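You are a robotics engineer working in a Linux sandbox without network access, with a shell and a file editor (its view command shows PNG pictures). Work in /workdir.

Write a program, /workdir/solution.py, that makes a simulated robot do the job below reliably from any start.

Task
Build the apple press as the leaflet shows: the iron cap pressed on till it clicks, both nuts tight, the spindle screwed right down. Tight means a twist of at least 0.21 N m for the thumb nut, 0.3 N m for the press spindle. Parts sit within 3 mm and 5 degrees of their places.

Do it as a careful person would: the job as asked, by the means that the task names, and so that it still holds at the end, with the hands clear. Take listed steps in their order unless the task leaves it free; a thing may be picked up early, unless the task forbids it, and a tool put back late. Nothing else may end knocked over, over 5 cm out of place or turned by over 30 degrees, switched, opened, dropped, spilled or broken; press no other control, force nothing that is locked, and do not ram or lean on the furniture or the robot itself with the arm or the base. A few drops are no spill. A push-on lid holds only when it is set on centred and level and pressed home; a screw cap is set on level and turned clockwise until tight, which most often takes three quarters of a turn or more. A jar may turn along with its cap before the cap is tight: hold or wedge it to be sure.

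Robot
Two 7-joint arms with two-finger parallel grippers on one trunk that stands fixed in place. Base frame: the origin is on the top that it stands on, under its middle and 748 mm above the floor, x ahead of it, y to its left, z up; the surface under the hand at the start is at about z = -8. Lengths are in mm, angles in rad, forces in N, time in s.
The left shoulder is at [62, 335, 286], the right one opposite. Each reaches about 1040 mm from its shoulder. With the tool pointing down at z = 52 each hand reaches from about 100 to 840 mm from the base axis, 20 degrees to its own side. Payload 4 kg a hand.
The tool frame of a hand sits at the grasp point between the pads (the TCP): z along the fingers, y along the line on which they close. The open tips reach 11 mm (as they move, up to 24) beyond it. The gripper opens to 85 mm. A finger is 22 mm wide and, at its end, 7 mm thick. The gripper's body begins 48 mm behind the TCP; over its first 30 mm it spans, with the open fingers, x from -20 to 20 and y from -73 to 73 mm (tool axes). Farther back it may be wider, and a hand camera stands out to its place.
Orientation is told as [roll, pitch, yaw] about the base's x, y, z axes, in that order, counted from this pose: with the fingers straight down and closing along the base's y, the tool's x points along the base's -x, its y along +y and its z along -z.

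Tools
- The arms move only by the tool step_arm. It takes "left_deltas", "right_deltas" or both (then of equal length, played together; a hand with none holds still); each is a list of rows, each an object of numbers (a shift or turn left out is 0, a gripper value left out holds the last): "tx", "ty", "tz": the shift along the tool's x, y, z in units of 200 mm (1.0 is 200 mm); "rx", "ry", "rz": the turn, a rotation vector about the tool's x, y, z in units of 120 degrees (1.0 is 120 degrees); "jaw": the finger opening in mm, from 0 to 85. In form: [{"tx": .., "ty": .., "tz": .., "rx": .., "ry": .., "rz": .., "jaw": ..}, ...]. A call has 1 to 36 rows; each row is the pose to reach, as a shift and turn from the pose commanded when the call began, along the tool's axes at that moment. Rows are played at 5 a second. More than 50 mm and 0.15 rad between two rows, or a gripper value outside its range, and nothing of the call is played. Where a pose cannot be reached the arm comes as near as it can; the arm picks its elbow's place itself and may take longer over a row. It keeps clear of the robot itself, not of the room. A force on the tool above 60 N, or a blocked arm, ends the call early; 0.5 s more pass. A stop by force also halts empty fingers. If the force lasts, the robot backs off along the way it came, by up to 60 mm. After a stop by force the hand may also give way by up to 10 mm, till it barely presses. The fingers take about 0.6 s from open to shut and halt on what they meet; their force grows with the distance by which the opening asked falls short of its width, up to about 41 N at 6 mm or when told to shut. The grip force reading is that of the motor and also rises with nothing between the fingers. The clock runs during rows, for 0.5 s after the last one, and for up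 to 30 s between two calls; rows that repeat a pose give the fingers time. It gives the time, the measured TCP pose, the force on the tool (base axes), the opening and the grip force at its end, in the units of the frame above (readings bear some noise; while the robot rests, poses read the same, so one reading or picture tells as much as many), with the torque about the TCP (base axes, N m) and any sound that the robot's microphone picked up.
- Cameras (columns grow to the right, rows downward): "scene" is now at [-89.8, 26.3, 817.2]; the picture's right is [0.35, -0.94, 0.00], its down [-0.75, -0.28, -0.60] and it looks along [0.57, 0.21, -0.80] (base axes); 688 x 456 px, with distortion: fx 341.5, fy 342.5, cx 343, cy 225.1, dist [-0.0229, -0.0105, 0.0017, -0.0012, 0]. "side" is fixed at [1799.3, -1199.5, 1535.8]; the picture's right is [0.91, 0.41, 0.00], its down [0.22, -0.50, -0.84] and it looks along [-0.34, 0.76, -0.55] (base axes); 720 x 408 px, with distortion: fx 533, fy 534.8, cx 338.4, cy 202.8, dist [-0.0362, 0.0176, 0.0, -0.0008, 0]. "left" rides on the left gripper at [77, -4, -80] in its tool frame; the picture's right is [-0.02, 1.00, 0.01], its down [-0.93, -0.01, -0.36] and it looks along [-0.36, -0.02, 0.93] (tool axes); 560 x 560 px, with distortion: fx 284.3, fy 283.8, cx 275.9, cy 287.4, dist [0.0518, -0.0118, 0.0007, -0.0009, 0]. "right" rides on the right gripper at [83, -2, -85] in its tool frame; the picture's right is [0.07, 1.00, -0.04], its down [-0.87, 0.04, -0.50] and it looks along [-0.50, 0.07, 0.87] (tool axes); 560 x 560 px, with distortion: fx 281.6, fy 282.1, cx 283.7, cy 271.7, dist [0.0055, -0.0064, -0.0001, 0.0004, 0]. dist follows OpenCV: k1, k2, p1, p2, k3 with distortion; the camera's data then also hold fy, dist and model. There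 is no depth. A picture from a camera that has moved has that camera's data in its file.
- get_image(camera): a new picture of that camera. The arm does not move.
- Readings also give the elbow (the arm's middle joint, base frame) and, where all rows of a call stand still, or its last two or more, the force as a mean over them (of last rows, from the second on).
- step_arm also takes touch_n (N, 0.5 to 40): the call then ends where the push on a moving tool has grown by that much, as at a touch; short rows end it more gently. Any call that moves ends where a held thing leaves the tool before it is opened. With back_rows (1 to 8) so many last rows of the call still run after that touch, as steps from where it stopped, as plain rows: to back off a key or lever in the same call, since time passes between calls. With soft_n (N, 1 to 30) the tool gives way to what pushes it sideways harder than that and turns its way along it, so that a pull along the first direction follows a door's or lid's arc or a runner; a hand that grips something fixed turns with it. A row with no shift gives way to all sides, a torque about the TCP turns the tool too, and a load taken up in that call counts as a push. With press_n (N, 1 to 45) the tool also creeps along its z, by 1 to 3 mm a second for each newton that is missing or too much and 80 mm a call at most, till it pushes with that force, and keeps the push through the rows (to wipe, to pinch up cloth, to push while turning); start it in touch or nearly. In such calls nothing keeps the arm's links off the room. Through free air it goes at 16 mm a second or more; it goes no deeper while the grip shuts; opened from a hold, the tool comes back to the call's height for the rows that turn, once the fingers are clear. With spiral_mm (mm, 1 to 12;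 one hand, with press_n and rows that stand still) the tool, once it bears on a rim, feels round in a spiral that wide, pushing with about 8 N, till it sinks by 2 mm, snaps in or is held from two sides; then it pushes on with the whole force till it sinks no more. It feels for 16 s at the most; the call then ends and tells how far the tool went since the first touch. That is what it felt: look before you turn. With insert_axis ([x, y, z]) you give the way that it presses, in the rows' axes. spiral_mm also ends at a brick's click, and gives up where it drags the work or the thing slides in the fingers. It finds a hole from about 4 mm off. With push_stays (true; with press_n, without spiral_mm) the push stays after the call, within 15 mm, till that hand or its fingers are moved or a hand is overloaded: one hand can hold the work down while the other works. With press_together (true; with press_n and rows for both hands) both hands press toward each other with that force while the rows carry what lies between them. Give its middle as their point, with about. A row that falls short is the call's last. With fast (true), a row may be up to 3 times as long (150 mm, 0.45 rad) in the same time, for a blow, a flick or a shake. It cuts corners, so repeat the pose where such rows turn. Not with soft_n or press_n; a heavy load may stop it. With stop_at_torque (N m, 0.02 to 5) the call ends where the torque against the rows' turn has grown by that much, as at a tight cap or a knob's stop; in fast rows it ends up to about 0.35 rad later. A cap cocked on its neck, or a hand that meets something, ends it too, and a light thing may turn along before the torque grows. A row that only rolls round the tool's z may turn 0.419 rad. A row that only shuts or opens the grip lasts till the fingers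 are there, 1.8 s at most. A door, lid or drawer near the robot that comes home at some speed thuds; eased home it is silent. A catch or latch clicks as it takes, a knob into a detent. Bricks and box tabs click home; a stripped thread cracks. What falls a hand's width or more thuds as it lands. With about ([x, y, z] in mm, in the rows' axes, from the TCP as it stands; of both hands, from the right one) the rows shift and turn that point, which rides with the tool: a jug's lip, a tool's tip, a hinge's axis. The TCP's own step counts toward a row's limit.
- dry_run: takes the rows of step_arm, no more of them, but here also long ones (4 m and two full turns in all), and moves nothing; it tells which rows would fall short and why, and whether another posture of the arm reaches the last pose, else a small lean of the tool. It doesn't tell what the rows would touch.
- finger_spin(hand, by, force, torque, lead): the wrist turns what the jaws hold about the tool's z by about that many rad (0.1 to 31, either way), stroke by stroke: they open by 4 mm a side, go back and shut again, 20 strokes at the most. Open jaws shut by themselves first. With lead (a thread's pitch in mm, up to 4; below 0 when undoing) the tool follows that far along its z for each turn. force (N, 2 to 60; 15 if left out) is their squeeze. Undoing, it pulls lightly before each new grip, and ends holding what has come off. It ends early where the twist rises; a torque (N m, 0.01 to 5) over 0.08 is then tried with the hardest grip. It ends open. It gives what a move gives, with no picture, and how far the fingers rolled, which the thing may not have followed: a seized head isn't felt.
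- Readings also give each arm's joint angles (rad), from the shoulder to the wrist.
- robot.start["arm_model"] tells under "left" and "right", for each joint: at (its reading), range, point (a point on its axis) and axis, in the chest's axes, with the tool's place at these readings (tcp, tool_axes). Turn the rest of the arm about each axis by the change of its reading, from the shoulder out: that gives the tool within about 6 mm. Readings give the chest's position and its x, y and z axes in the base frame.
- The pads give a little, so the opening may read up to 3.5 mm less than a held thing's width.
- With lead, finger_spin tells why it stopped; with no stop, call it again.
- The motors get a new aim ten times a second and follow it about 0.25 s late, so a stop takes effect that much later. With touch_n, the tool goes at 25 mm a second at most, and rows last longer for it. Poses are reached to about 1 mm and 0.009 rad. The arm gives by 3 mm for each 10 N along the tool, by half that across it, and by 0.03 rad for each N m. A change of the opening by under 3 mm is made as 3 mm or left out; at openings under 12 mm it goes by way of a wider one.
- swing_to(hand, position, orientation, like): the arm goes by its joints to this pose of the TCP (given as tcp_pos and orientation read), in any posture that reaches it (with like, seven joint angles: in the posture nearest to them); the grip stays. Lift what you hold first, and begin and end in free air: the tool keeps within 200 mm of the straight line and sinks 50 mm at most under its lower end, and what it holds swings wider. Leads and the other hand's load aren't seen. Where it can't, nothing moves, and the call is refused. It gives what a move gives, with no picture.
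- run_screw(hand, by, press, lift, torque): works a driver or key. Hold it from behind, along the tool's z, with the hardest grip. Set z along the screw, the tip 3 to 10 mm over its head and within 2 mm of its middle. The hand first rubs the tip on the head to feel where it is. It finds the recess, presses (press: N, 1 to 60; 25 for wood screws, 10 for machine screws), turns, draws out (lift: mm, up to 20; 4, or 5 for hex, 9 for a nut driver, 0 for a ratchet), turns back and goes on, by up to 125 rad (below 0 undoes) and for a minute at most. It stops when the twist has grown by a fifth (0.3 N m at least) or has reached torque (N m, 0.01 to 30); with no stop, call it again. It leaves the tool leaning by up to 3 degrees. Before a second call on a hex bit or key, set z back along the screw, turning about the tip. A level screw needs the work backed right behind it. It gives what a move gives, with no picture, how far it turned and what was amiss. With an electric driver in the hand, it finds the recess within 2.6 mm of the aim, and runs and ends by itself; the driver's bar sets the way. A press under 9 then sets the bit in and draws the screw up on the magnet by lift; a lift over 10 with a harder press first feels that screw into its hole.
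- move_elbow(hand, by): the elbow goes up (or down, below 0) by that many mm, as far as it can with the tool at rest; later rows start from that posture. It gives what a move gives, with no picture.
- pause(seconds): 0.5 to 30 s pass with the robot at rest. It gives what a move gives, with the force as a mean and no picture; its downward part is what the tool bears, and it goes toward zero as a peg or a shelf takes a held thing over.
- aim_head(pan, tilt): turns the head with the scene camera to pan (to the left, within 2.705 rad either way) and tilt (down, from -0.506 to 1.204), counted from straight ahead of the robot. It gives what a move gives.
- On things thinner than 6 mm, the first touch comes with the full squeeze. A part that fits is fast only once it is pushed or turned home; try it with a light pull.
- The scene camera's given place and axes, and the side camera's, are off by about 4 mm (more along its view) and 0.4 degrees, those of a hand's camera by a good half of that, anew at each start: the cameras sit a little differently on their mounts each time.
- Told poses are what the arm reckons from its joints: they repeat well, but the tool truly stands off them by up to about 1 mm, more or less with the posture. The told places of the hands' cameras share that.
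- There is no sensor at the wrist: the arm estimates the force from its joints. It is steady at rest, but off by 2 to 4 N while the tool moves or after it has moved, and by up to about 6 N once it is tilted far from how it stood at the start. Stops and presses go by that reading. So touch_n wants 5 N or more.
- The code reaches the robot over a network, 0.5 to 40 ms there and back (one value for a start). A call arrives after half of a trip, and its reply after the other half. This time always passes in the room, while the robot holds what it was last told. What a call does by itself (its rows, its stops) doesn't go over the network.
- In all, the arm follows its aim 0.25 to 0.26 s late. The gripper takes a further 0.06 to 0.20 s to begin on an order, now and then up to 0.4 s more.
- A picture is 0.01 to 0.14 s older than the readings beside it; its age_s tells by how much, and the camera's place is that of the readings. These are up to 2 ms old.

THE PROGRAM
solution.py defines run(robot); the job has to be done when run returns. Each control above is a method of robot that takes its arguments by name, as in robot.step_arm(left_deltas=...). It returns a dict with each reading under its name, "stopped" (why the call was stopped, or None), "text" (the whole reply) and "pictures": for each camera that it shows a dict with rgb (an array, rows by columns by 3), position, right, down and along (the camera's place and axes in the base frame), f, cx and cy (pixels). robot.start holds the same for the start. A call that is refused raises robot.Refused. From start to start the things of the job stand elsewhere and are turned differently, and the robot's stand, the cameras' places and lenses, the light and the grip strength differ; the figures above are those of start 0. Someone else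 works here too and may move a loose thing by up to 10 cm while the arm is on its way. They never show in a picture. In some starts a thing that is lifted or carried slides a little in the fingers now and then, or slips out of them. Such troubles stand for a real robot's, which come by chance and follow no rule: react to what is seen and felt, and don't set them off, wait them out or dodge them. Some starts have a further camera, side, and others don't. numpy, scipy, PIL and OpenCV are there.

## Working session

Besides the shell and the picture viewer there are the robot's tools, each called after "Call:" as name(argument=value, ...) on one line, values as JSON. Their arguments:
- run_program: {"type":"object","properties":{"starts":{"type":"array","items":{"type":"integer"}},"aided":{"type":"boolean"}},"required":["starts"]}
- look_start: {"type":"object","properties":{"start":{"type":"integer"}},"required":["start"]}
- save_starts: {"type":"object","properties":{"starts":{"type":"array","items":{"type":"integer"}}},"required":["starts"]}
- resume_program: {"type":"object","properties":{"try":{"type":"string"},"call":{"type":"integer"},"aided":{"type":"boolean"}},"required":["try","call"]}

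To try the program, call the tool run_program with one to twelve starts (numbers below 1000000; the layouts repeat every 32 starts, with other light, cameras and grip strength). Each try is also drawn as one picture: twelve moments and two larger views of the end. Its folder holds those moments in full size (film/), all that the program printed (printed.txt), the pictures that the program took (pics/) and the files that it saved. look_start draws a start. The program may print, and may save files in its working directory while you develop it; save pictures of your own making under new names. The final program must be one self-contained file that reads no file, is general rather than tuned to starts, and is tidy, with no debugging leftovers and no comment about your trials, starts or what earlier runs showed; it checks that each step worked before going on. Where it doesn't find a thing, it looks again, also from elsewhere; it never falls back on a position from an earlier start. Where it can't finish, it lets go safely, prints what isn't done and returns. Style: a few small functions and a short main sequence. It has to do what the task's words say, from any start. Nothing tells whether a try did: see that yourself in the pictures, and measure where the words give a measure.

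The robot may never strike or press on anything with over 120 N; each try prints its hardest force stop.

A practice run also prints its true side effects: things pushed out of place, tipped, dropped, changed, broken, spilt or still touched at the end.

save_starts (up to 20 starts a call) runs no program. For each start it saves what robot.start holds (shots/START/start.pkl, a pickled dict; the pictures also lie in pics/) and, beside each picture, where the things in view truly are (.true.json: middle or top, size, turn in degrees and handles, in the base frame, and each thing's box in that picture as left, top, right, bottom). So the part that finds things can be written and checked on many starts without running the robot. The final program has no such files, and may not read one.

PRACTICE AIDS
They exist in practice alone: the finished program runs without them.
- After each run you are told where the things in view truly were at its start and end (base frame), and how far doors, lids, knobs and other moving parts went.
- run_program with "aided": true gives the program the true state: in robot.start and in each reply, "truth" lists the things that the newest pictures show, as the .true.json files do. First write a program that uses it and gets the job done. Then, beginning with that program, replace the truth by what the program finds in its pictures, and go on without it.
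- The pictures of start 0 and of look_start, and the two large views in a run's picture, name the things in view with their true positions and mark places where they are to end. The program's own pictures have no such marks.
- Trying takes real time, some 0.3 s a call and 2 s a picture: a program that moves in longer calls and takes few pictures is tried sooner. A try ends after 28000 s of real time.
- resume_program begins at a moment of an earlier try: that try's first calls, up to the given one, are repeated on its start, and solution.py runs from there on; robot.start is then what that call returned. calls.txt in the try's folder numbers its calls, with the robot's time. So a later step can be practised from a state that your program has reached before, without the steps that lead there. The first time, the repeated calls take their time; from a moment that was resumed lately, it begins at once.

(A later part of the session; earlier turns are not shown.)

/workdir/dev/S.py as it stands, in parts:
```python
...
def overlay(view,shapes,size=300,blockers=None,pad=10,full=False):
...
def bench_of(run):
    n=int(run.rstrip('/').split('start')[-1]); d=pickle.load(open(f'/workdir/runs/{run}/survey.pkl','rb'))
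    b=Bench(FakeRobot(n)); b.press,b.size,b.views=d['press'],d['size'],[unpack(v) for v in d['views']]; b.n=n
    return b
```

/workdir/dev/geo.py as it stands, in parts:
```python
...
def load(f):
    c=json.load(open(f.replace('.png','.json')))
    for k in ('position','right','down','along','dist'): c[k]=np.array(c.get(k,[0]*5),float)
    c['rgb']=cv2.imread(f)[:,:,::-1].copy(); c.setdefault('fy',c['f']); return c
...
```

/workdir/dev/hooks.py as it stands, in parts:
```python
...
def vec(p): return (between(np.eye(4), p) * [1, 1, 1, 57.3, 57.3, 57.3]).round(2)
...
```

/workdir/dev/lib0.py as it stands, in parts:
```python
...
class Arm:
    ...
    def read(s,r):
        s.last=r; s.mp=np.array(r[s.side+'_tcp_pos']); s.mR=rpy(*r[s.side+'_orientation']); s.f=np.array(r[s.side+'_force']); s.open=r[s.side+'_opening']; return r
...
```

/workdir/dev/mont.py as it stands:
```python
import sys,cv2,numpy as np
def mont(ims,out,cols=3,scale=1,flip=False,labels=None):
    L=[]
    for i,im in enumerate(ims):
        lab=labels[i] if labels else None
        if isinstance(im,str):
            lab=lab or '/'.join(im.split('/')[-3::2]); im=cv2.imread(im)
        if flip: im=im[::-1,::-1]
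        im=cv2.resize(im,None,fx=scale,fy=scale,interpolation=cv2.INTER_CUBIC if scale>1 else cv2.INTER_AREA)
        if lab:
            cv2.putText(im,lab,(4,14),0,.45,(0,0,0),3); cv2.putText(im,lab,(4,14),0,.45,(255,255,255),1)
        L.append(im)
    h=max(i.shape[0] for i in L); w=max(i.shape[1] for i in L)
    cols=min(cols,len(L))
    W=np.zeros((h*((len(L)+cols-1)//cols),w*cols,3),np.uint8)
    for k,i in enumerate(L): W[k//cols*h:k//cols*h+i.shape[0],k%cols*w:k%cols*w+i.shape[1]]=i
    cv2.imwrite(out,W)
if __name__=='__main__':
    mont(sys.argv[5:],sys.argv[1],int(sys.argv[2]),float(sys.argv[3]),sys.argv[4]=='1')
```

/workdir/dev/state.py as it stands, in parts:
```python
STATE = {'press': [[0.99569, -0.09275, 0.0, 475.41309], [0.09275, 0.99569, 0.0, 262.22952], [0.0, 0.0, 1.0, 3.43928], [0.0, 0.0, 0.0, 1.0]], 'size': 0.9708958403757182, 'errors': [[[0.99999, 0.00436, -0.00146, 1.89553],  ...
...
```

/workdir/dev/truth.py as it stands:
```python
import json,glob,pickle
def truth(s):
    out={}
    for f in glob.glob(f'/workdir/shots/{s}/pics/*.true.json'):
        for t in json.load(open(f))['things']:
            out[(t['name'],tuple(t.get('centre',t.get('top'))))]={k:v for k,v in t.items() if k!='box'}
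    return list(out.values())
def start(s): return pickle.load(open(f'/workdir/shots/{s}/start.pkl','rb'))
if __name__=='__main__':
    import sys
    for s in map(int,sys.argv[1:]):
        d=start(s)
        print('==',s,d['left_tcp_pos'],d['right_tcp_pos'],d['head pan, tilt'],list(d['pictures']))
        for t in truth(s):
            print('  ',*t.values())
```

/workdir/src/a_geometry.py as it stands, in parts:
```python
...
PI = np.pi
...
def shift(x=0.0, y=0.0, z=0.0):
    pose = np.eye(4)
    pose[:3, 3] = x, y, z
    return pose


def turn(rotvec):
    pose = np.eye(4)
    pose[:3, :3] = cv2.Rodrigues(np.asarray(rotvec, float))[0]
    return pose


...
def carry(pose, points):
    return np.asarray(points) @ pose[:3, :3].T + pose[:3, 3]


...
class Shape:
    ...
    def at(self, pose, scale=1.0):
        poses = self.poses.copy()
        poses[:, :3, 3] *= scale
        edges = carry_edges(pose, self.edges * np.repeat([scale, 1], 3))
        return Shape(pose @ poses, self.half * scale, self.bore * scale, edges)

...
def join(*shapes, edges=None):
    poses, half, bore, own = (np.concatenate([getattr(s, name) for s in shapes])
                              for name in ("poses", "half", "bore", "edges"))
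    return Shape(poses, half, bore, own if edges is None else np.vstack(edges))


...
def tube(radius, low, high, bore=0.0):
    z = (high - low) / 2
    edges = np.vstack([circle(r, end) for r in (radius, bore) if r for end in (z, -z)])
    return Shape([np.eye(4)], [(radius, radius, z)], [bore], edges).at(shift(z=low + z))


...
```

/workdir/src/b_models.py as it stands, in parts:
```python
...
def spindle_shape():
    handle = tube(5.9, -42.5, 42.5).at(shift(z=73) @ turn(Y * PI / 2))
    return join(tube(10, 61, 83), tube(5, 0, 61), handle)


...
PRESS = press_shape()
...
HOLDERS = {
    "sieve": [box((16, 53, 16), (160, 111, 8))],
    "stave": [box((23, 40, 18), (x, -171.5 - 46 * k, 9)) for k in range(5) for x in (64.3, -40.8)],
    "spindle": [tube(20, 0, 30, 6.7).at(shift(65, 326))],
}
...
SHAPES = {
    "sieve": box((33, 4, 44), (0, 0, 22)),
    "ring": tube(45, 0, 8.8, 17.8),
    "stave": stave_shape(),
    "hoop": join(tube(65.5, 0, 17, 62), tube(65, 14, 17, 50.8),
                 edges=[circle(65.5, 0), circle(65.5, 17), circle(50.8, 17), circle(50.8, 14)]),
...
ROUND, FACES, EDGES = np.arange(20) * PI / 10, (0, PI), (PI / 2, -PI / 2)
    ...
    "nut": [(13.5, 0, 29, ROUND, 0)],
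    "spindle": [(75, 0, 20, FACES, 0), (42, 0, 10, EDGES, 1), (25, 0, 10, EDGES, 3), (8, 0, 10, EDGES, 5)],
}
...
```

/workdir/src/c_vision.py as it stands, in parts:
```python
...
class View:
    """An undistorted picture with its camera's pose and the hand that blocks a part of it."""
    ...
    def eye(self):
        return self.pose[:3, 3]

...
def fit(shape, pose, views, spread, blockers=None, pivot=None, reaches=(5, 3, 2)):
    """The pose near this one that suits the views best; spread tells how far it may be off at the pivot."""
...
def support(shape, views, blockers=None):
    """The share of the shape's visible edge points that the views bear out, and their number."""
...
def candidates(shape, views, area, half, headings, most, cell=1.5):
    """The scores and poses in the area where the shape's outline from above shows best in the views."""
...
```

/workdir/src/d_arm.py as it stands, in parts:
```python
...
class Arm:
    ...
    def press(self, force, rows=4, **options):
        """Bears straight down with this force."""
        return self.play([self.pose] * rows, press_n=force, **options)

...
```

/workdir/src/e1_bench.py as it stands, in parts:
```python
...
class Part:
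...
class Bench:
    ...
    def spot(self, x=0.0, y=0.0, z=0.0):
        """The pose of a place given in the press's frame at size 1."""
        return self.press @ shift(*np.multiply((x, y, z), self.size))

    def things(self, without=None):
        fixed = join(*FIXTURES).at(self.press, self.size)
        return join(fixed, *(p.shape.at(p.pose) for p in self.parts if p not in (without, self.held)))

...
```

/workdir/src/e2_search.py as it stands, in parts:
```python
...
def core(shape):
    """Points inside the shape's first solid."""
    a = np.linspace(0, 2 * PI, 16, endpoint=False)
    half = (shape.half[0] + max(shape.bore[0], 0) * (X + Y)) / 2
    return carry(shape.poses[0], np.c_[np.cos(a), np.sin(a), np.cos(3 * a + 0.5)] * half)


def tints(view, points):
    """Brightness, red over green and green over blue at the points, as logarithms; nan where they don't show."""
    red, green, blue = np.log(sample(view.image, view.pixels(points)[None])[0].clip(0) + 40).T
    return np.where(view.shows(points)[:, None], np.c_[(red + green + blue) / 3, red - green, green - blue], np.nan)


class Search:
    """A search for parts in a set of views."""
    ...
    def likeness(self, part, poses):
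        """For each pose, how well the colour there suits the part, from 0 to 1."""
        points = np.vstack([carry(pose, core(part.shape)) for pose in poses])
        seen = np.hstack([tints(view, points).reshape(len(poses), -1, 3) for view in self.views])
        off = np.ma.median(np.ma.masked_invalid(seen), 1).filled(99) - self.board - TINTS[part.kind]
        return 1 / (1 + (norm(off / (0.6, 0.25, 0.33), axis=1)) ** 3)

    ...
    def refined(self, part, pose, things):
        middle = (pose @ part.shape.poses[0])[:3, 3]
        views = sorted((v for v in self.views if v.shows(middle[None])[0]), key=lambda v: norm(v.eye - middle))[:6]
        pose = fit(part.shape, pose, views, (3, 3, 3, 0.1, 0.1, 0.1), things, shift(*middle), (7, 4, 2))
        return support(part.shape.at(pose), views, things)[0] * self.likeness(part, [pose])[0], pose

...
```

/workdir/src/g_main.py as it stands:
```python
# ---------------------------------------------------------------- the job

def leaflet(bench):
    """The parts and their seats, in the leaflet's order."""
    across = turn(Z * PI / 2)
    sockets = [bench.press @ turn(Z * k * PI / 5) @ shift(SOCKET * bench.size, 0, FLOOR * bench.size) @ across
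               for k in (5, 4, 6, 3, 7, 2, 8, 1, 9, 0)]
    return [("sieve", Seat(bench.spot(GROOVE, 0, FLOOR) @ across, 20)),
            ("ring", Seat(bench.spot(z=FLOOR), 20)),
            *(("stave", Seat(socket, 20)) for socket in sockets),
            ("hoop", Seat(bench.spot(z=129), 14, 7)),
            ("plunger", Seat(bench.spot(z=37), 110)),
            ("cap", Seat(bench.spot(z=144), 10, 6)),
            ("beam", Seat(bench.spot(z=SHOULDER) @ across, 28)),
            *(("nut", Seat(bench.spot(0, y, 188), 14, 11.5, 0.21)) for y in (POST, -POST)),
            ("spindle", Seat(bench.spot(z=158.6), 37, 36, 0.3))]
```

```bash
cd /workdir; cut -c1-1100 runs/018_start0/printed.txt | sed -n 8,66p | sed 's/  */ /g'; python3 dev/mont.py view/a.png 3 0.75 0 $(ls runs/018_start0/pics/*.png | tail -3)
```

```text
 747.7 stroke 1.19 8.0 f [-2.3 -0.8 3.7] t [0.15 0.55 0.09] o 28.4 41.0 []
 750.8 stroke 2.85 7.6 f [-2.3 0.4 3.1] t [-0.2 0.3 0.02] o 28.1 41.3 []
 stands [ 0.21 -0.04 7.46 0.01 0. 81.11] [-0.01 -0.21 -0.12 0.01 -0.01 0. ] (0.68, 76)
 770.7 stroke 0.29 7.1 f [-1.1 -0.6 3. ] t [0.11 0.32 0.14] o 28.4 41.1 []
 775.1 stroke 2.84 6.3 f [-1.5 -1. 3.4] t [0.11 0.1 0.1 ] o 28.4 40.7 []
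 stands [ -0.16 -0.08 6.34 -0.01 -0.02 110.85] [-0.02 0.18 0.09 -0.02 -0. 0. ] (0.68, 76)
 794.8 stroke 0.29 5.7 f [0.6 0.6 3.8] t [0.1 0.43 0.02] o 28.1 40.5 []
 800.0 stroke 2.86 5.1 f [-0.9 -0.1 4. ] t [-0.03 0.33 -0.01] o 28.1 41.0 []
 stands [ 0.3 0.01 4.97 0.02 0. 140.82] [-0.23 -0.19 -0.17 0.01 -0.01 -0. ] (0.66, 76)
 819.7 stroke 0.30 4.4 f [-0.9 0.7 2.7] t [0.06 0.01 0.13] o 28.1 40.6 []
 824.1 stroke 2.84 3.8 f [ 0.9 -0.1 4.7] t [0.12 0.27 0.11] o 28.1 41.5 []
 stands [ 0.05 -0.04 4.21 0.01 -0.01 171.02] [-0.05 0.03 0.44 -0. -0.01 0. ] (0.67, 76)
 843.2 stroke 0.30 3.5 f [-0.6 -1.9 3.8] t [0.33 0.31 0.08] o 28.1 40.1 []
 847.3 stroke 2.70 3.1 f [-0.3 2.1 4.2] t [-0.11 0.24 0.08] o 28.1 40.6 []
 848.3 stroke 2.85 3.0 f [-1.4 -0.5 4.4] t [0.18 0.34 0.12] o 28.1 40.5 []
 stands [ 0.01 0.01 3.5 0.01 -0. -159.5 ] [-0.01 -0. 0.49 0. 0. 0. ] (0.68, 76)
 866.8 stroke -0.50 2.8 f [1.1 0.3 3.2] t [0.11 0.27 0.12] o 28.1 40.5 []
 869.7 stroke 1.06 2.5 f [ 0.8 -0.6 4.3] t [0.25 0.3 0.05] o 28.1 41.0 []
1.19:-0.03/3/28.1 1.33:0.03/4/28.1 1.45:0.04/4/28.1 1.58:0.06/5/28.1 1.71:-0.01/5/28.1 1.84:-0.05/5/28.1 1.97:0.02/4/28.1 876.9 stroke 2.86 2.4 f [-2.7 1.8 4. ] t [0.04 0.17 0.02] o 28.1 40.8 []
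 stands [ -0.02 0. 2.5 0. -0.01 -129.3 ] [ 0.01 -0.02 0.1 0.01 -0. 0. ] (0.69, 76)
-2.77:0.06/0/28.1 -2.64:-0.06/0/28.1 -2.52:-0.12/0/28.1 -2.38:-0.11/2/28.1 -2.25:-0.09/0/28.1 -2.12:0.00/0/28.1 -1.99:0.07/-0/28.1 -1.87:0.10/2/28.1 -1.73:0.09/1/28.1 -1.60:0.01/-0/28.1 -1.47:0.07/-1/28.1 -1.35:0.07/0/28.1 -1.22:0.02/1/28.1 -1.09:-0.01/1/28.1 -0.96:0.00/0/28.1 -0.83:0.03/1/28.1 -0.70:0.08/1/28.1 -0.57:0.11/2/28.1 -0.45:0.15/0/28.1 -0.31:0.11/0/28.1 -0.18:0.01/-0/28.1 -0.05:0.02/0/28.1 0.08:0.09/1/28.1 0.21:0.11/0/28.1 0.34:0.16/1/28.1 0.47:0.10/1/28.1 0.60:0.03/2/28.1 0.73:0.06/1/28.1 0.86:0.10/1/28.1 0.99:0.01/1/28.1 1.12:0.05/-2/28.1 1.25:0.02/-1/28.1 1.38:0.03/-3/28.1 1.52:0.15/-3/28.1 1.65:0.12/-3/28.1 1.77:0.18/-3/28.1 1.91:0.15/-3/28.1 2.03:0.22/-3/28.1 2.17:0.22/-2/28.1 2.31:0.09/-3/28.1 2.44:0.14/-4/28.1 2.56:0.16/-4/28.1 2.69:0.04/-4/28.1 2.82:0.03/-3/28.1 2.85:0.07/-3/28.1 stands [ 0.11 -0.01 1.15 -0.01 0. -98.65] [-0. 0.11 -0.35 -0.01 -0. -0. ] (0.68, 76)
-2.79:0.02/1/28.1 -2.66:0.13/0/28.1 -2.53:0.09/1/28.1 -2.40:0.02/0/28.1 -2.27:0.07/1/28.1 -2.14:-0.08/1/28.1 -2.01:-0.03/2/28.1 -1.88:0.02/1/28.1 -1.75:0.04/0/28.1 -1.62:0.05/1/28.1 -1.49:0.03/1/28.1 -1.36:0.02/0/28.1 -1.22:0.00/-0/28.1 -1.10:0.02/1/28.1 -0.97:0.02/1/28.1 -0.84:0.06/2/28.1 -0.70:0.01/0/28.1 -0.57:-0.02/-0/28.1 -0.44:0.07/1/28.1 -0.32:0.04/1/28.1 -0.19:0.12/1/28.1 -0.05:0.11/1/28.1 0.08:0.04/0/28.1 0.21:0.03/1/28.1 0.34:0.05/1/28.1 0.47:0.13/1/28.1 0.60:0.04/0/28.1 0.74:0.01/-0/28.1 0.87:0.10/1/28.1 1.00:0.16/-0/28.1 1.12:0.10/-0/28.1 1.26:0.03/-1/28.1 1.39:0.01/0/28.1 1.52:0.11/1/28.1 1.65:0.15/1/28.1 1.78:0.16/1/28.1 1.91:0.10/-0/28.1 2.04:0.17/1/28.1 2.16:0.20/1/28.1 2.28:0.32/0/28.1 2.31:0.27/0/28.4 2.34:0.48/0/28.4 2.37:0.43/-0/28.4 after [ 0.17 0.52 -0.57 -0.29 0.88 -0.01] [ 0.27 -0.5 -0.41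 -0. 0.41 -40.85] (0.6, 213)
== spindle left 75 2.333333333333333
 pregrasp [ 0.5 1.13 0.42 0.85 0.95 -0.4 ] (0.54, 140)
 996.3 at [-0.43 -0.33 -0.48 -0.39 -0.1 0.15] f [-0.4 0.2 1.1] t [0.12 0. 0.13] o 26.4 0.1 []
 997.5 shut 9.7 [-0.33 -0.33 -0.38 -0.39 -0.1 0.15] f [ 0.1 -0.1 1.2] t [ 0.17 -0.02 0.11] o 11.2 41.2 []
 hold [-0.5 1.87 1.65 -0.62 0.25 0.03] 0.53 0.52
 host [ 0.05 1.24 -0.15 0. 0. 0. ] (0.7, 26)
 down [-0.31 0.32 29.88 0.01 0.22 0.02] [ 3.2 -1.1 -3.2]
1021.8 spiral f [ 2.9 -0.2 -3.5] t [0.56 0.51 0.21] o 11.2 40.6 ['the left tool went since the first touch: [0.1, -1.7, -28.9]', 'stopped in row 4 (left hand): it sank and bears again, or is held from two sides; the commanded pose is now the measured one']
 down [-0.55 2.04 0.8 -0.01 1.13 -0.26]
 after [ 0.14 -2.19 -1.62 0.58 -1.06 -1.67] [-0.45 -0.15 -0.82 0.55 0.07 -1.94] (0.51, 348)
== spindle left 0 0.0
 pregrasp [-0.9 -0.73 0.05 -0.26 0.38 0.06] (0.52, 102)
1047.0 at [-0.16 0.04 0.3 -0.01 -0.26 0.36] f [ 1.1 -0.6 1.1] t [0.31 0.18 0.1 ] o 36.4 0.1 []
1047.9 shut 19.4 [-0.16 0.14 0.4 0.09 -0.21 0.36] f [ 0.9 -0.4 1.2] t [0.29 0.17 0.09] o 21.2 41.0 []
 hold [-0.49 -0.24 0.82 0.01 -0.18 -0.1 ] 0.56 0.56
 host [-0.01 -0.42 -0.09 0. 0. -0.04] (0.57, 261)
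 down [-1.1 -0.13 39.97 -0.16 0.1 -0.08] [3.1 1.2 1.1]
1065.1 spiral f [ 0.7 -0.7 1.2] t [0.12 0.13 0.05] o 21.2 40.8 ['the left tool went since the first touch: [2.7, -1.2, -13.5]', 'stopped in row 4 (left hand): it sank and bears again, or is held from two sides; the commanded pose is now the measured one']
 down [-4.12 1.02 26.49 -0.39 0.73 -0.19]
1070.3 stroke 2.88 24.6 f [ 4.4 -3.4 1.6] t [0.41 0.11 0.05] o 21.2 40.8 []
 stands [ -0.04 0.06 23.85 0.04 -0.04 -178.77] [ 0.04 -0.06 -0.74 0.03 0.03 -0.08] (0.49, 100)
1085.5 stroke 2.87 21.1 f [ 1.2 -1.9 4.9] t [-0.02 0.12 0.08] o 21.2 41.2 []
 stands [ 0.06 0.06 21.78 -0.03 0.03 1.88] [ 0.07 0.06 0.73 -0.03 0.03 0.73] (0.49, 100)
1101.5 stroke 2.86 19.1 f [ 2.3 -2.8 2.2] t [0.2 0.31 0.08] o 21.2 41.3 []
 stands [ -0.01 0.08 18.48 -0. -0.05 -178.07] [ 0.01 -0.08 -0.6 0.03 -0. -0.13] (0.5, 100)
1116.1 stroke 2.86 16.1 f [ 0.1 -0.4 3.3] t [ 0.23 0.24 -0.04] o 21.2 40.9 []
 stands [-0.02 0.07 16.04 -0.03 -0.01 1.91] [-0.02 0.07 -0.04 -0.03 -0. -0.12] (0.49, 100)
1130.8 stroke 2.85 13.8 f [ 4.4 -1.5 2.8] t [0.16 0.2 0.11] o 21.2 40.8 []
 stands [ 0.06 0.08 14.46 -0.04 -0.06 -177.53] [-0.06 -0.08 0.61 0.04 -0.03 0.38] (0.51, 100)
1145.6 stroke 2.85 12.1 f [ 0.5 -0.6 3.3] t [0.34 0.03 0.23] o 21.2 41.1 []
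 stands [-0.03 -0.02 11.34 0.01 -0.01 1.77] [-0.04 -0.02 -0.72 0.01 -0.01 -0.39] (0.48, 100)
1160.8 stroke 2.85 8.6 f [ 2. -0.4 4.7] t [0.15 0.32 0.24] o 21.2 40.7 []
 stands [ 0.01 -0.03 8.68 -0.01 0.02 -177.44] [-0.01 0.03 0.04 -0.01 -0.01 0.15] (0.48, 100)
1175.0 stroke 2.84 6.2 f [ 0.1 -1.2 1.4] t [ 0.22 -0.03 0.21] o 21.2 41.0 []
 stands [-0.02 0.02 6.16 -0.01 -0.01 2.42] [-0.02 0.02 -0.02 -0.01 -0.01 0. ] (0.47, 100)
1190.1 stroke 2.87 3.5 f [ 2.4 -4.2 3.2] t [0.41 0.14 0.18] o 21.2 40.6 []
 stands [ -0.01 0.06 3.48 0. -0.04 -178.85] [ 0.01 -0.06 0.02 0.02 0. -0.2 ] (0.5, 100)
```

View /workdir/view/a.png

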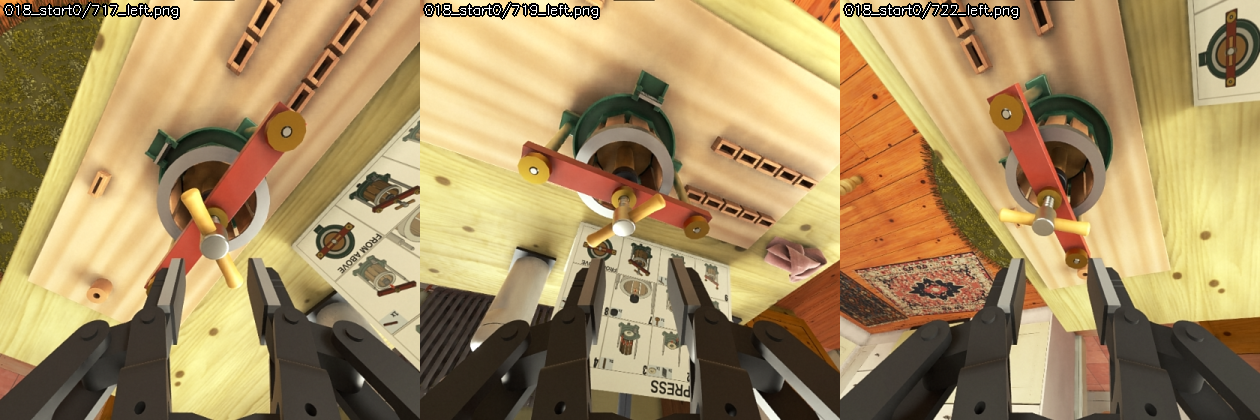

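```bash
cd /workdir/dev && cat geo.py | head -20; ls ../runs/018_start0/pics/*.png | sed 's/.*\///' | tr '\n' ' '; cat > t17.py <<'E'
from S import *
import json
from PIL import Image
exec(open('state.py').read().split('def restore')[0])
size=STATE['size']; err=np.array(STATE['errors'][0]); press=np.array(STATE['press'])
def view(f):
    d=json.load(open(f[:-3]+'json')); d['rgb']=np.array(Image.open(f).convert('RGB')); return View(d,err)
fs=sorted(glob.glob('../runs/018_start0/pics/*.png'))
ims=[]
for f in fs[12:19]+fs[-3:]:
    im=cv2.imread(f); ims.append(im[230:480,150:400])
mont(ims,'../view/a.png',5,1.1)
E
python3 t17.py
```

```text
import numpy as np, cv2, json
def load(f):
    c=json.load(open(f.replace('.png','.json')))
    for k in ('position','right','down','along','dist'): c[k]=np.array(c.get(k,[0]*5),float)
    c['rgb']=cv2.imread(f)[:,:,::-1].copy(); c.setdefault('fy',c['f']); return c
def project(c,P):
    d=np.asarray(P,float)-c['position']; z=d@c['along']; x=d@c['right']/z; y=d@c['down']/z
    k1,k2,p1,p2,k3=c.get('dist',[0]*5); r=np.minimum(x*x+y*y,3); g=1+r*(k1+r*(k2+r*k3))
    return np.stack([c['cx']+c['f']*(x*g+2*p1*x*y+p2*(r+2*x*x)),c['cy']+c.get('fy',c['f'])*(y*g+p1*(r+2*y*y)+2*p2*x*y)],-1)
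def ray(c,uv):
    K=np.array([[c['f'],0,c['cx']],[0,c.get('fy',c['f']),c['cy']],[0,0,1]])
    p=cv2.undistortPoints(np.array(uv,float).reshape(-1,1,2),K,c['dist']).reshape(-1,2)
    r=c['along']+p[:,:1]*c['right']+p[:,1:]*c['down']; return (r/np.linalg.norm(r,axis=1)[:,None]).reshape(np.shape(uv)[:-1]+(3,))
def plane(c,o,ex,ey,w,h,res):
    u,v=np.meshgrid((np.arange(w)-w//2)*res,(np.arange(h)-h//2)*res)
    uv=project(c,np.asarray(o,float)+u[...,None]*np.asarray(ex)+v[...,None]*np.asarray(ey)).astype(np.float32)
    return cv2.remap(c['rgb'],uv[...,0],uv[...,1],cv2.INTER_CUBIC)[:,:,::-1].copy()
def grid(im,res,step=10,o=(0,0),sg=(1,1)):
    h,w=im.shape[:2]; ov=im.copy()
    for k in range(-60,61):
418_left.png 423_left.png 430_left.png 435_left.png 442_left.png 451_left.png 459_left.png 468_left.png 477_left.png 494_left.png 546_left.png 595_left.png 598_left.png 601_left.png 604_left.png 617_left.png 626_left.png 631_left.png 635_left.png 637_left.png 643_left.png 649_left.png 654_left.png 660_left.png 666_left.png 672_left.png 679_left.png 685_left.png 691_left.png 697_left.png 703_left.png 717_left.png 719_left.png 722_left.png 
```

View /workdir/view/a.png

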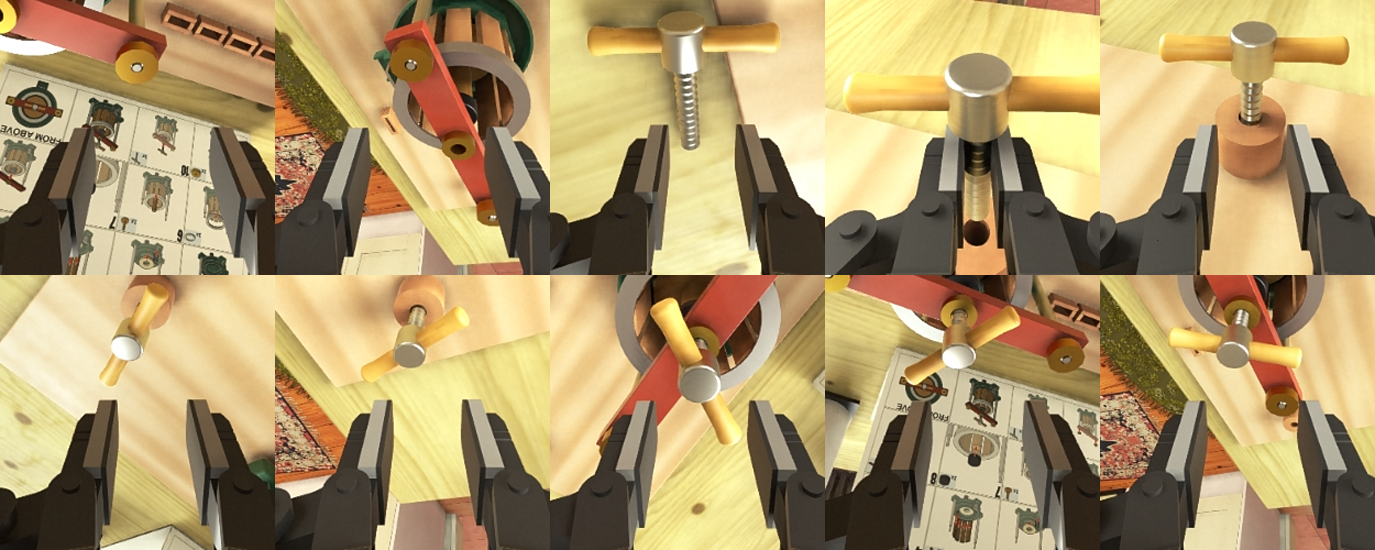

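```bash
cd /workdir/dev && python3 - <<'E'
s=open('t17.py').read(); s=s[:s.index('ims=[]')]
s+='''
V=lambda *n:[view(f'../runs/018_start0/pics/{k}_left.png') for k in n]
def model(p):
    hr,h0,h1,sr,ar,al,az=p
    return join(tube(hr,h0,h1),tube(sr,0,h0),tube(ar,-al,al).at(shift(z=az)@turn(Y*PI/2))).at(np.eye(4),size)
p=np.array([10.6,64,86,5.6,5.9,42.5,76])
stand=HOLDERS['spindle'][0].at(press,size); beam=SHAPES['beam'].at(press@shift(z=174*size)@turn(Z*PI/2),size)
lying=[np.array(q) for k,q,_ in STATE['parts'] if k=='spindle'][0]
G=[[V(626,631,635,637),press@shift(65*size,327*size,0),stand],[V(717,719,722),press@shift(0,0,158.6*size),beam]]
for g in G:
    c=[fit(model(p),g[1]@turn(Z*a),g[0],(2,2,.1,.03,.03,.1),g[2],reaches=(8,5,3,2)) for a in np.arange(0,PI,.1)]
    g[1]=max(c,key=lambda q:support(model(p).at(q),g[0],g[2])[0])
def score(p): return np.mean([support(model(p).at(g[1]),g[0],g[2])[0] for g in G])
for it in range(4):
    for k in range(7):
        c=[p+np.eye(7)[k]*d for d in np.arange(-1.5,1.6,.25)]; p=max(c,key=score)
    for g in G: g[1]=fit(model(p),g[1],g[0],(2,2,.02,.03,.03,.1),g[2],reaches=(3,2))
    print(p,[support(model(p).at(g[1]),g[0],g[2]) for g in G],[vec(inv(press)@g[1])/[size,size,size,1,1,1] for g in G])
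s=fit(HOLDERS['spindle'][0].at(shift(-65*size,-326*size),size),press@shift(65*size,326*size,0),G[0][0],(2,2,1,0,0,0),model(p).at(G[0][1])); print('stand',vec(inv(press)@s)/size)
L=fit(model(p),lying,V(604),(3,3,2,.05,.05,.05),reaches=(8,5,3,2)); print(support(model(p).at(L),V(604)),vec(inv(lying)@L))
mont([overlay(v,[model(p).at(g[1])],330) for g in G for v in g[0][:2]][:3]+[overlay(V(604)[0],[model(p).at(L)],330)],'../view/a.png',4)
'''
open('t17.py','w').write(s)
E
python3 t17.py | sed 's/np.float64//g'
```

```text
[10.6  64.   86.    5.6   6.15 43.25 76.5 ] [((0.5771032018982065), 445), ((0.5702155366494548), 329)] [array([ 65.85, 324.42,  -0.05,  -1.03,  -0.02,  16.32]), array([ -0.  ,   0.57, 158.64,   0.26,   0.27, 149.04])]
[10.6  63.75 85.75  5.6   6.15 43.25 76.5 ] [((0.5818889698351905), 445), ((0.5752148852804597), 329)] [array([ 65.96, 324.46,  -0.05,  -1.04,  -0.16,  16.26]), array([  0.02,   0.65, 158.64,   0.21,   0.2 , 149.04])]
[10.6  64.25 85.5   5.6   6.15 43.25 76.25] [((0.591251473980278), 438), ((0.5751103597757288), 325)] [array([ 66.06, 324.43,  -0.05,  -1.09,  -0.29,  16.2 ]), array([  0.09,   0.71, 158.64,   0.12,   0.15, 149.03])]
[10.85 64.25 85.25  5.6   6.15 43.25 76.25] [((0.5837285869623079), 450), ((0.5908919589624164), 327)] [array([ 65.95, 324.72,  -0.06,  -0.84,  -0.24,  16.21]), array([  0.1 ,   0.5 , 158.64,  -0.01,   0.38, 149.01])]
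stand [ 65.24 325.06  -0.03   0.     0.     0.  ]
((0.605489057303764), 142) [-0.37 -1.42 -2.5  -1.32  1.41 -1.56]
```

View /workdir/view/a.png

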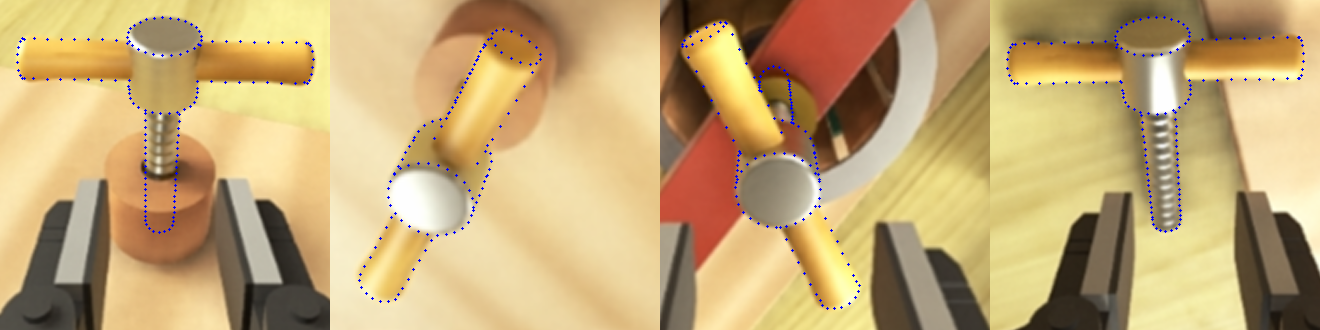

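```bash
cd /workdir && python3 - <<'E'
p='/workdir/src/b_models.py'; s=open(p).read()
s=s.replace("tube(5.9, -42.5, 42.5).at(shift(z=73)","tube(6.15, -43.2, 43.2).at(shift(z=76.2)")
s=s.replace("join(tube(10, 61, 83), tube(5, 0, 61), handle)","join(tube(10.8, 64, 85.5), tube(5.6, 0, 64), handle)")
s=s.replace("shift(65, 326)","shift(65.2, 325)")
s=s.replace("[(75, 0, 20, FACES, 0), (42, 0, 10, EDGES, 1), (25, 0, 10, EDGES, 3), (8, 0, 10, EDGES, 5)]","[(78, 0, 21.8, FACES, 0), (44, 0, 11.5, EDGES, 1), (26, 0, 11.5, EDGES, 3), (8, 0, 11.5, EDGES, 5)]")
open(p,'w').write(s)
p='/workdir/src/g_main.py'; s=open(p).read()
s=s.replace("37, 36, 0.3","37, 29, 0.3")
open(p,'w').write(s)
E
cd dev; python3 truth.py 14 | grep -v stave; cat > t18.py <<'E'
from S import *
b=bench_of(sys.argv[1]); b.parts=[Part(k,p,b.size) for k,p in pickle.load(open(f'../runs/{sys.argv[1]}/parts.pkl','rb'))]
mont([overlay(v,[b.things()],440,full=True) for v in [b.views[int(k)] for k in sys.argv[2:]]],'../view/a.png',3)
E
python3 t18.py 011_start14 4 5 10
```

```text
== 14 [426.1, 459.8, 308.8] [375.9, -22.7, 313.0] [0.471, 0.684] ['scene', 'right', 'left', 'side']
   drain ring [589.0, 514.0, 8.0] [80.0, 80.0, 8.0] 102.0 0 [4.0, 13.0]
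   spout sieve [622.0, 417.0, 25.0] [31.0, 4.0, 41.0] -75.0 0 [4.0, 45.0]
   basket hoop [448.0, 502.0, 12.0] [122.0, 120.0, 16.0] -78.0 0 [4.0, 20.0]
   wooden plunger [380.0, 692.0, 54.0] [84.0, 84.0, 109.0] -18.0 10 [-10.0, 117.0]
   cross beam [655.0, 46.0, 15.0] [210.0, 28.0, 20.0] -96.0 0 [4.0, 25.0]
   iron cap [655.0, 617.0, 11.0] [33.0, 33.0, 14.0] -37.0 0 [4.0, 18.0]
```

View /workdir/view/a.png

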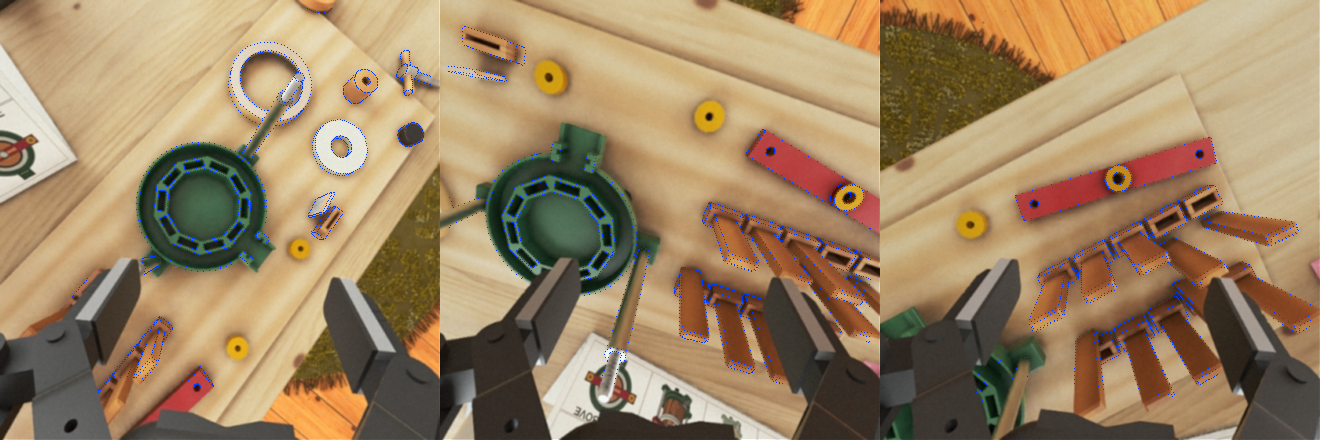

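```bash
cd /workdir/dev; cat > t19.py <<'E'
from S import *
b=bench_of('011_start14'); b.parts=[Part(k,p,b.size) for k,p in pickle.load(open(f'../runs/011_start14/parts.pkl','rb'))]
S=Search(b,b.views); p=Part('nut',np.eye(4),b.size)
for sc,q in candidates(p.shape,b.views,b.spot(34),(290,560),[0],4):
    s,q=S.refined(p,q,b.things()); pts=carry(q,core(p.shape))
    print(round(sc,2),round(s,2),q[:3,3],S.likeness(p,[q]),np.nanmedian(np.vstack([tints(v,pts) for v in b.views]),0)-S.board)
for r in [r.split('/')[2] for r in sorted(glob.glob('../runs/01[01]_*/parts.pkl'))]:
    b=bench_of(r); b.parts=[Part(k,p,b.size) for k,p in pickle.load(open(f'../runs/{r}/parts.pkl','rb'))]; out=[]
    bl=join(PRESS.at(b.press,b.size),*(p.shape.at(p.pose) for p in b.parts))
    for h in (HOLDERS['sieve'][0],HOLDERS['spindle'][0],HOLDERS['stave'][0],HOLDERS['stave'][7]):
        c=h.poses[0,:3,3]*(1,1,0); sh=h.at(shift(*-c)).at(np.eye(4),b.size)
        q=max((fit(sh,b.spot(*(c+Y*d)),b.views,(3,3,.1,0,0,0),bl,reaches=(8,5,3,2)) for d in (-4,0,4)),key=lambda q:support(sh.at(q),b.views,bl)[0]); out+=[((inv(b.press)@q)[:2,3]/b.size).round(1),round(float(support(sh.at(q),b.views,bl)[0]),2)]
    print(r[4:],round(b.size,3),*out)
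E
python3 t19.py | sed 's/np.float64//g'
```

```text
0.73 0.17 [643.68 355.63   3.9 ] [0.24] [-0.29  0.12  0.98]
0.7 0.18 [669.87 203.3    4.2 ] [0.27] [-0.28  0.11  0.95]
0.49 0.08 [586.43 513.49   4.51] [0.23] [-0.11  0.05  0.03]
0.39 0.02 [664.47 137.09   4.37] [0.04] [-0.4   0.63 -0.22]
start0 0.97 [160.3 114.4] 0.43 [ 64.6 325.2] 0.63 [  65.2 -171.5] 0.45 [ -40.1 -309.9] 0.44
start13 0.953 [159.8 118.5] 0.4 [ 64.6 324.9] 0.61 [  64.3 -170.9] 0.35 [ -39.9 -308.8] 0.31
start2 0.951 [160.  118.7] 0.36 [ 64.8 324.9] 0.65 [  65.1 -170.9] 0.41 [ -39.8 -309.4] 0.43
start14 0.928 [160.2 111.7] 0.34 [ 65.2 325.2] 0.6 [  65.2 -171.4] 0.42 [ -39.8 -310.7] 0.37
start16 0.94 [160.1 111.4] 0.4 [ 65.  324.9] 0.55 [  64.9 -171.6] 0.46 [ -40.9 -312.2] 0.37
start21 0.993 [160.1 112.3] 0.33 [ 65.2 325.1] 0.49 [  65.3 -171.5] 0.43 [ -40.  -309.3] 0.37
start23 0.961 [160.  110.1] 0.31 [ 64.6 324.9] 0.6 [  65.  -171.8] 0.47 [ -40.1 -308.3] 0.39
start28 0.993 [160.5 112.9] 0.35 [ 65.7 324.3] 0.63 [  65.2 -171.5] 0.49 [ -40.1 -309.6] 0.41
start29 0.999 [160.2 114.1] 0.35 [ 65.1 324.3] 0.49 [  64.7 -172.2] 0.37 [ -39.9 -309.6] 0.35
start5 0.932 [160.7 111.8] 0.4 [ 65.4 325.4] 0.7 [  64.6 -171.6] 0.47 [ -41.5 -311.7] 0.49
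start6 0.958 [160.  111.6] 0.35 [ 64.9 324.4] 0.61 [  65. -171.] 0.37 [ -39.4 -309.6] 0.44
start7 0.976 [160.  118.4] 0.35 [ 65.2 325. ] 0.44 [  65.1 -171.9] 0.42 [ -41.3 -310.5] 0.33
```

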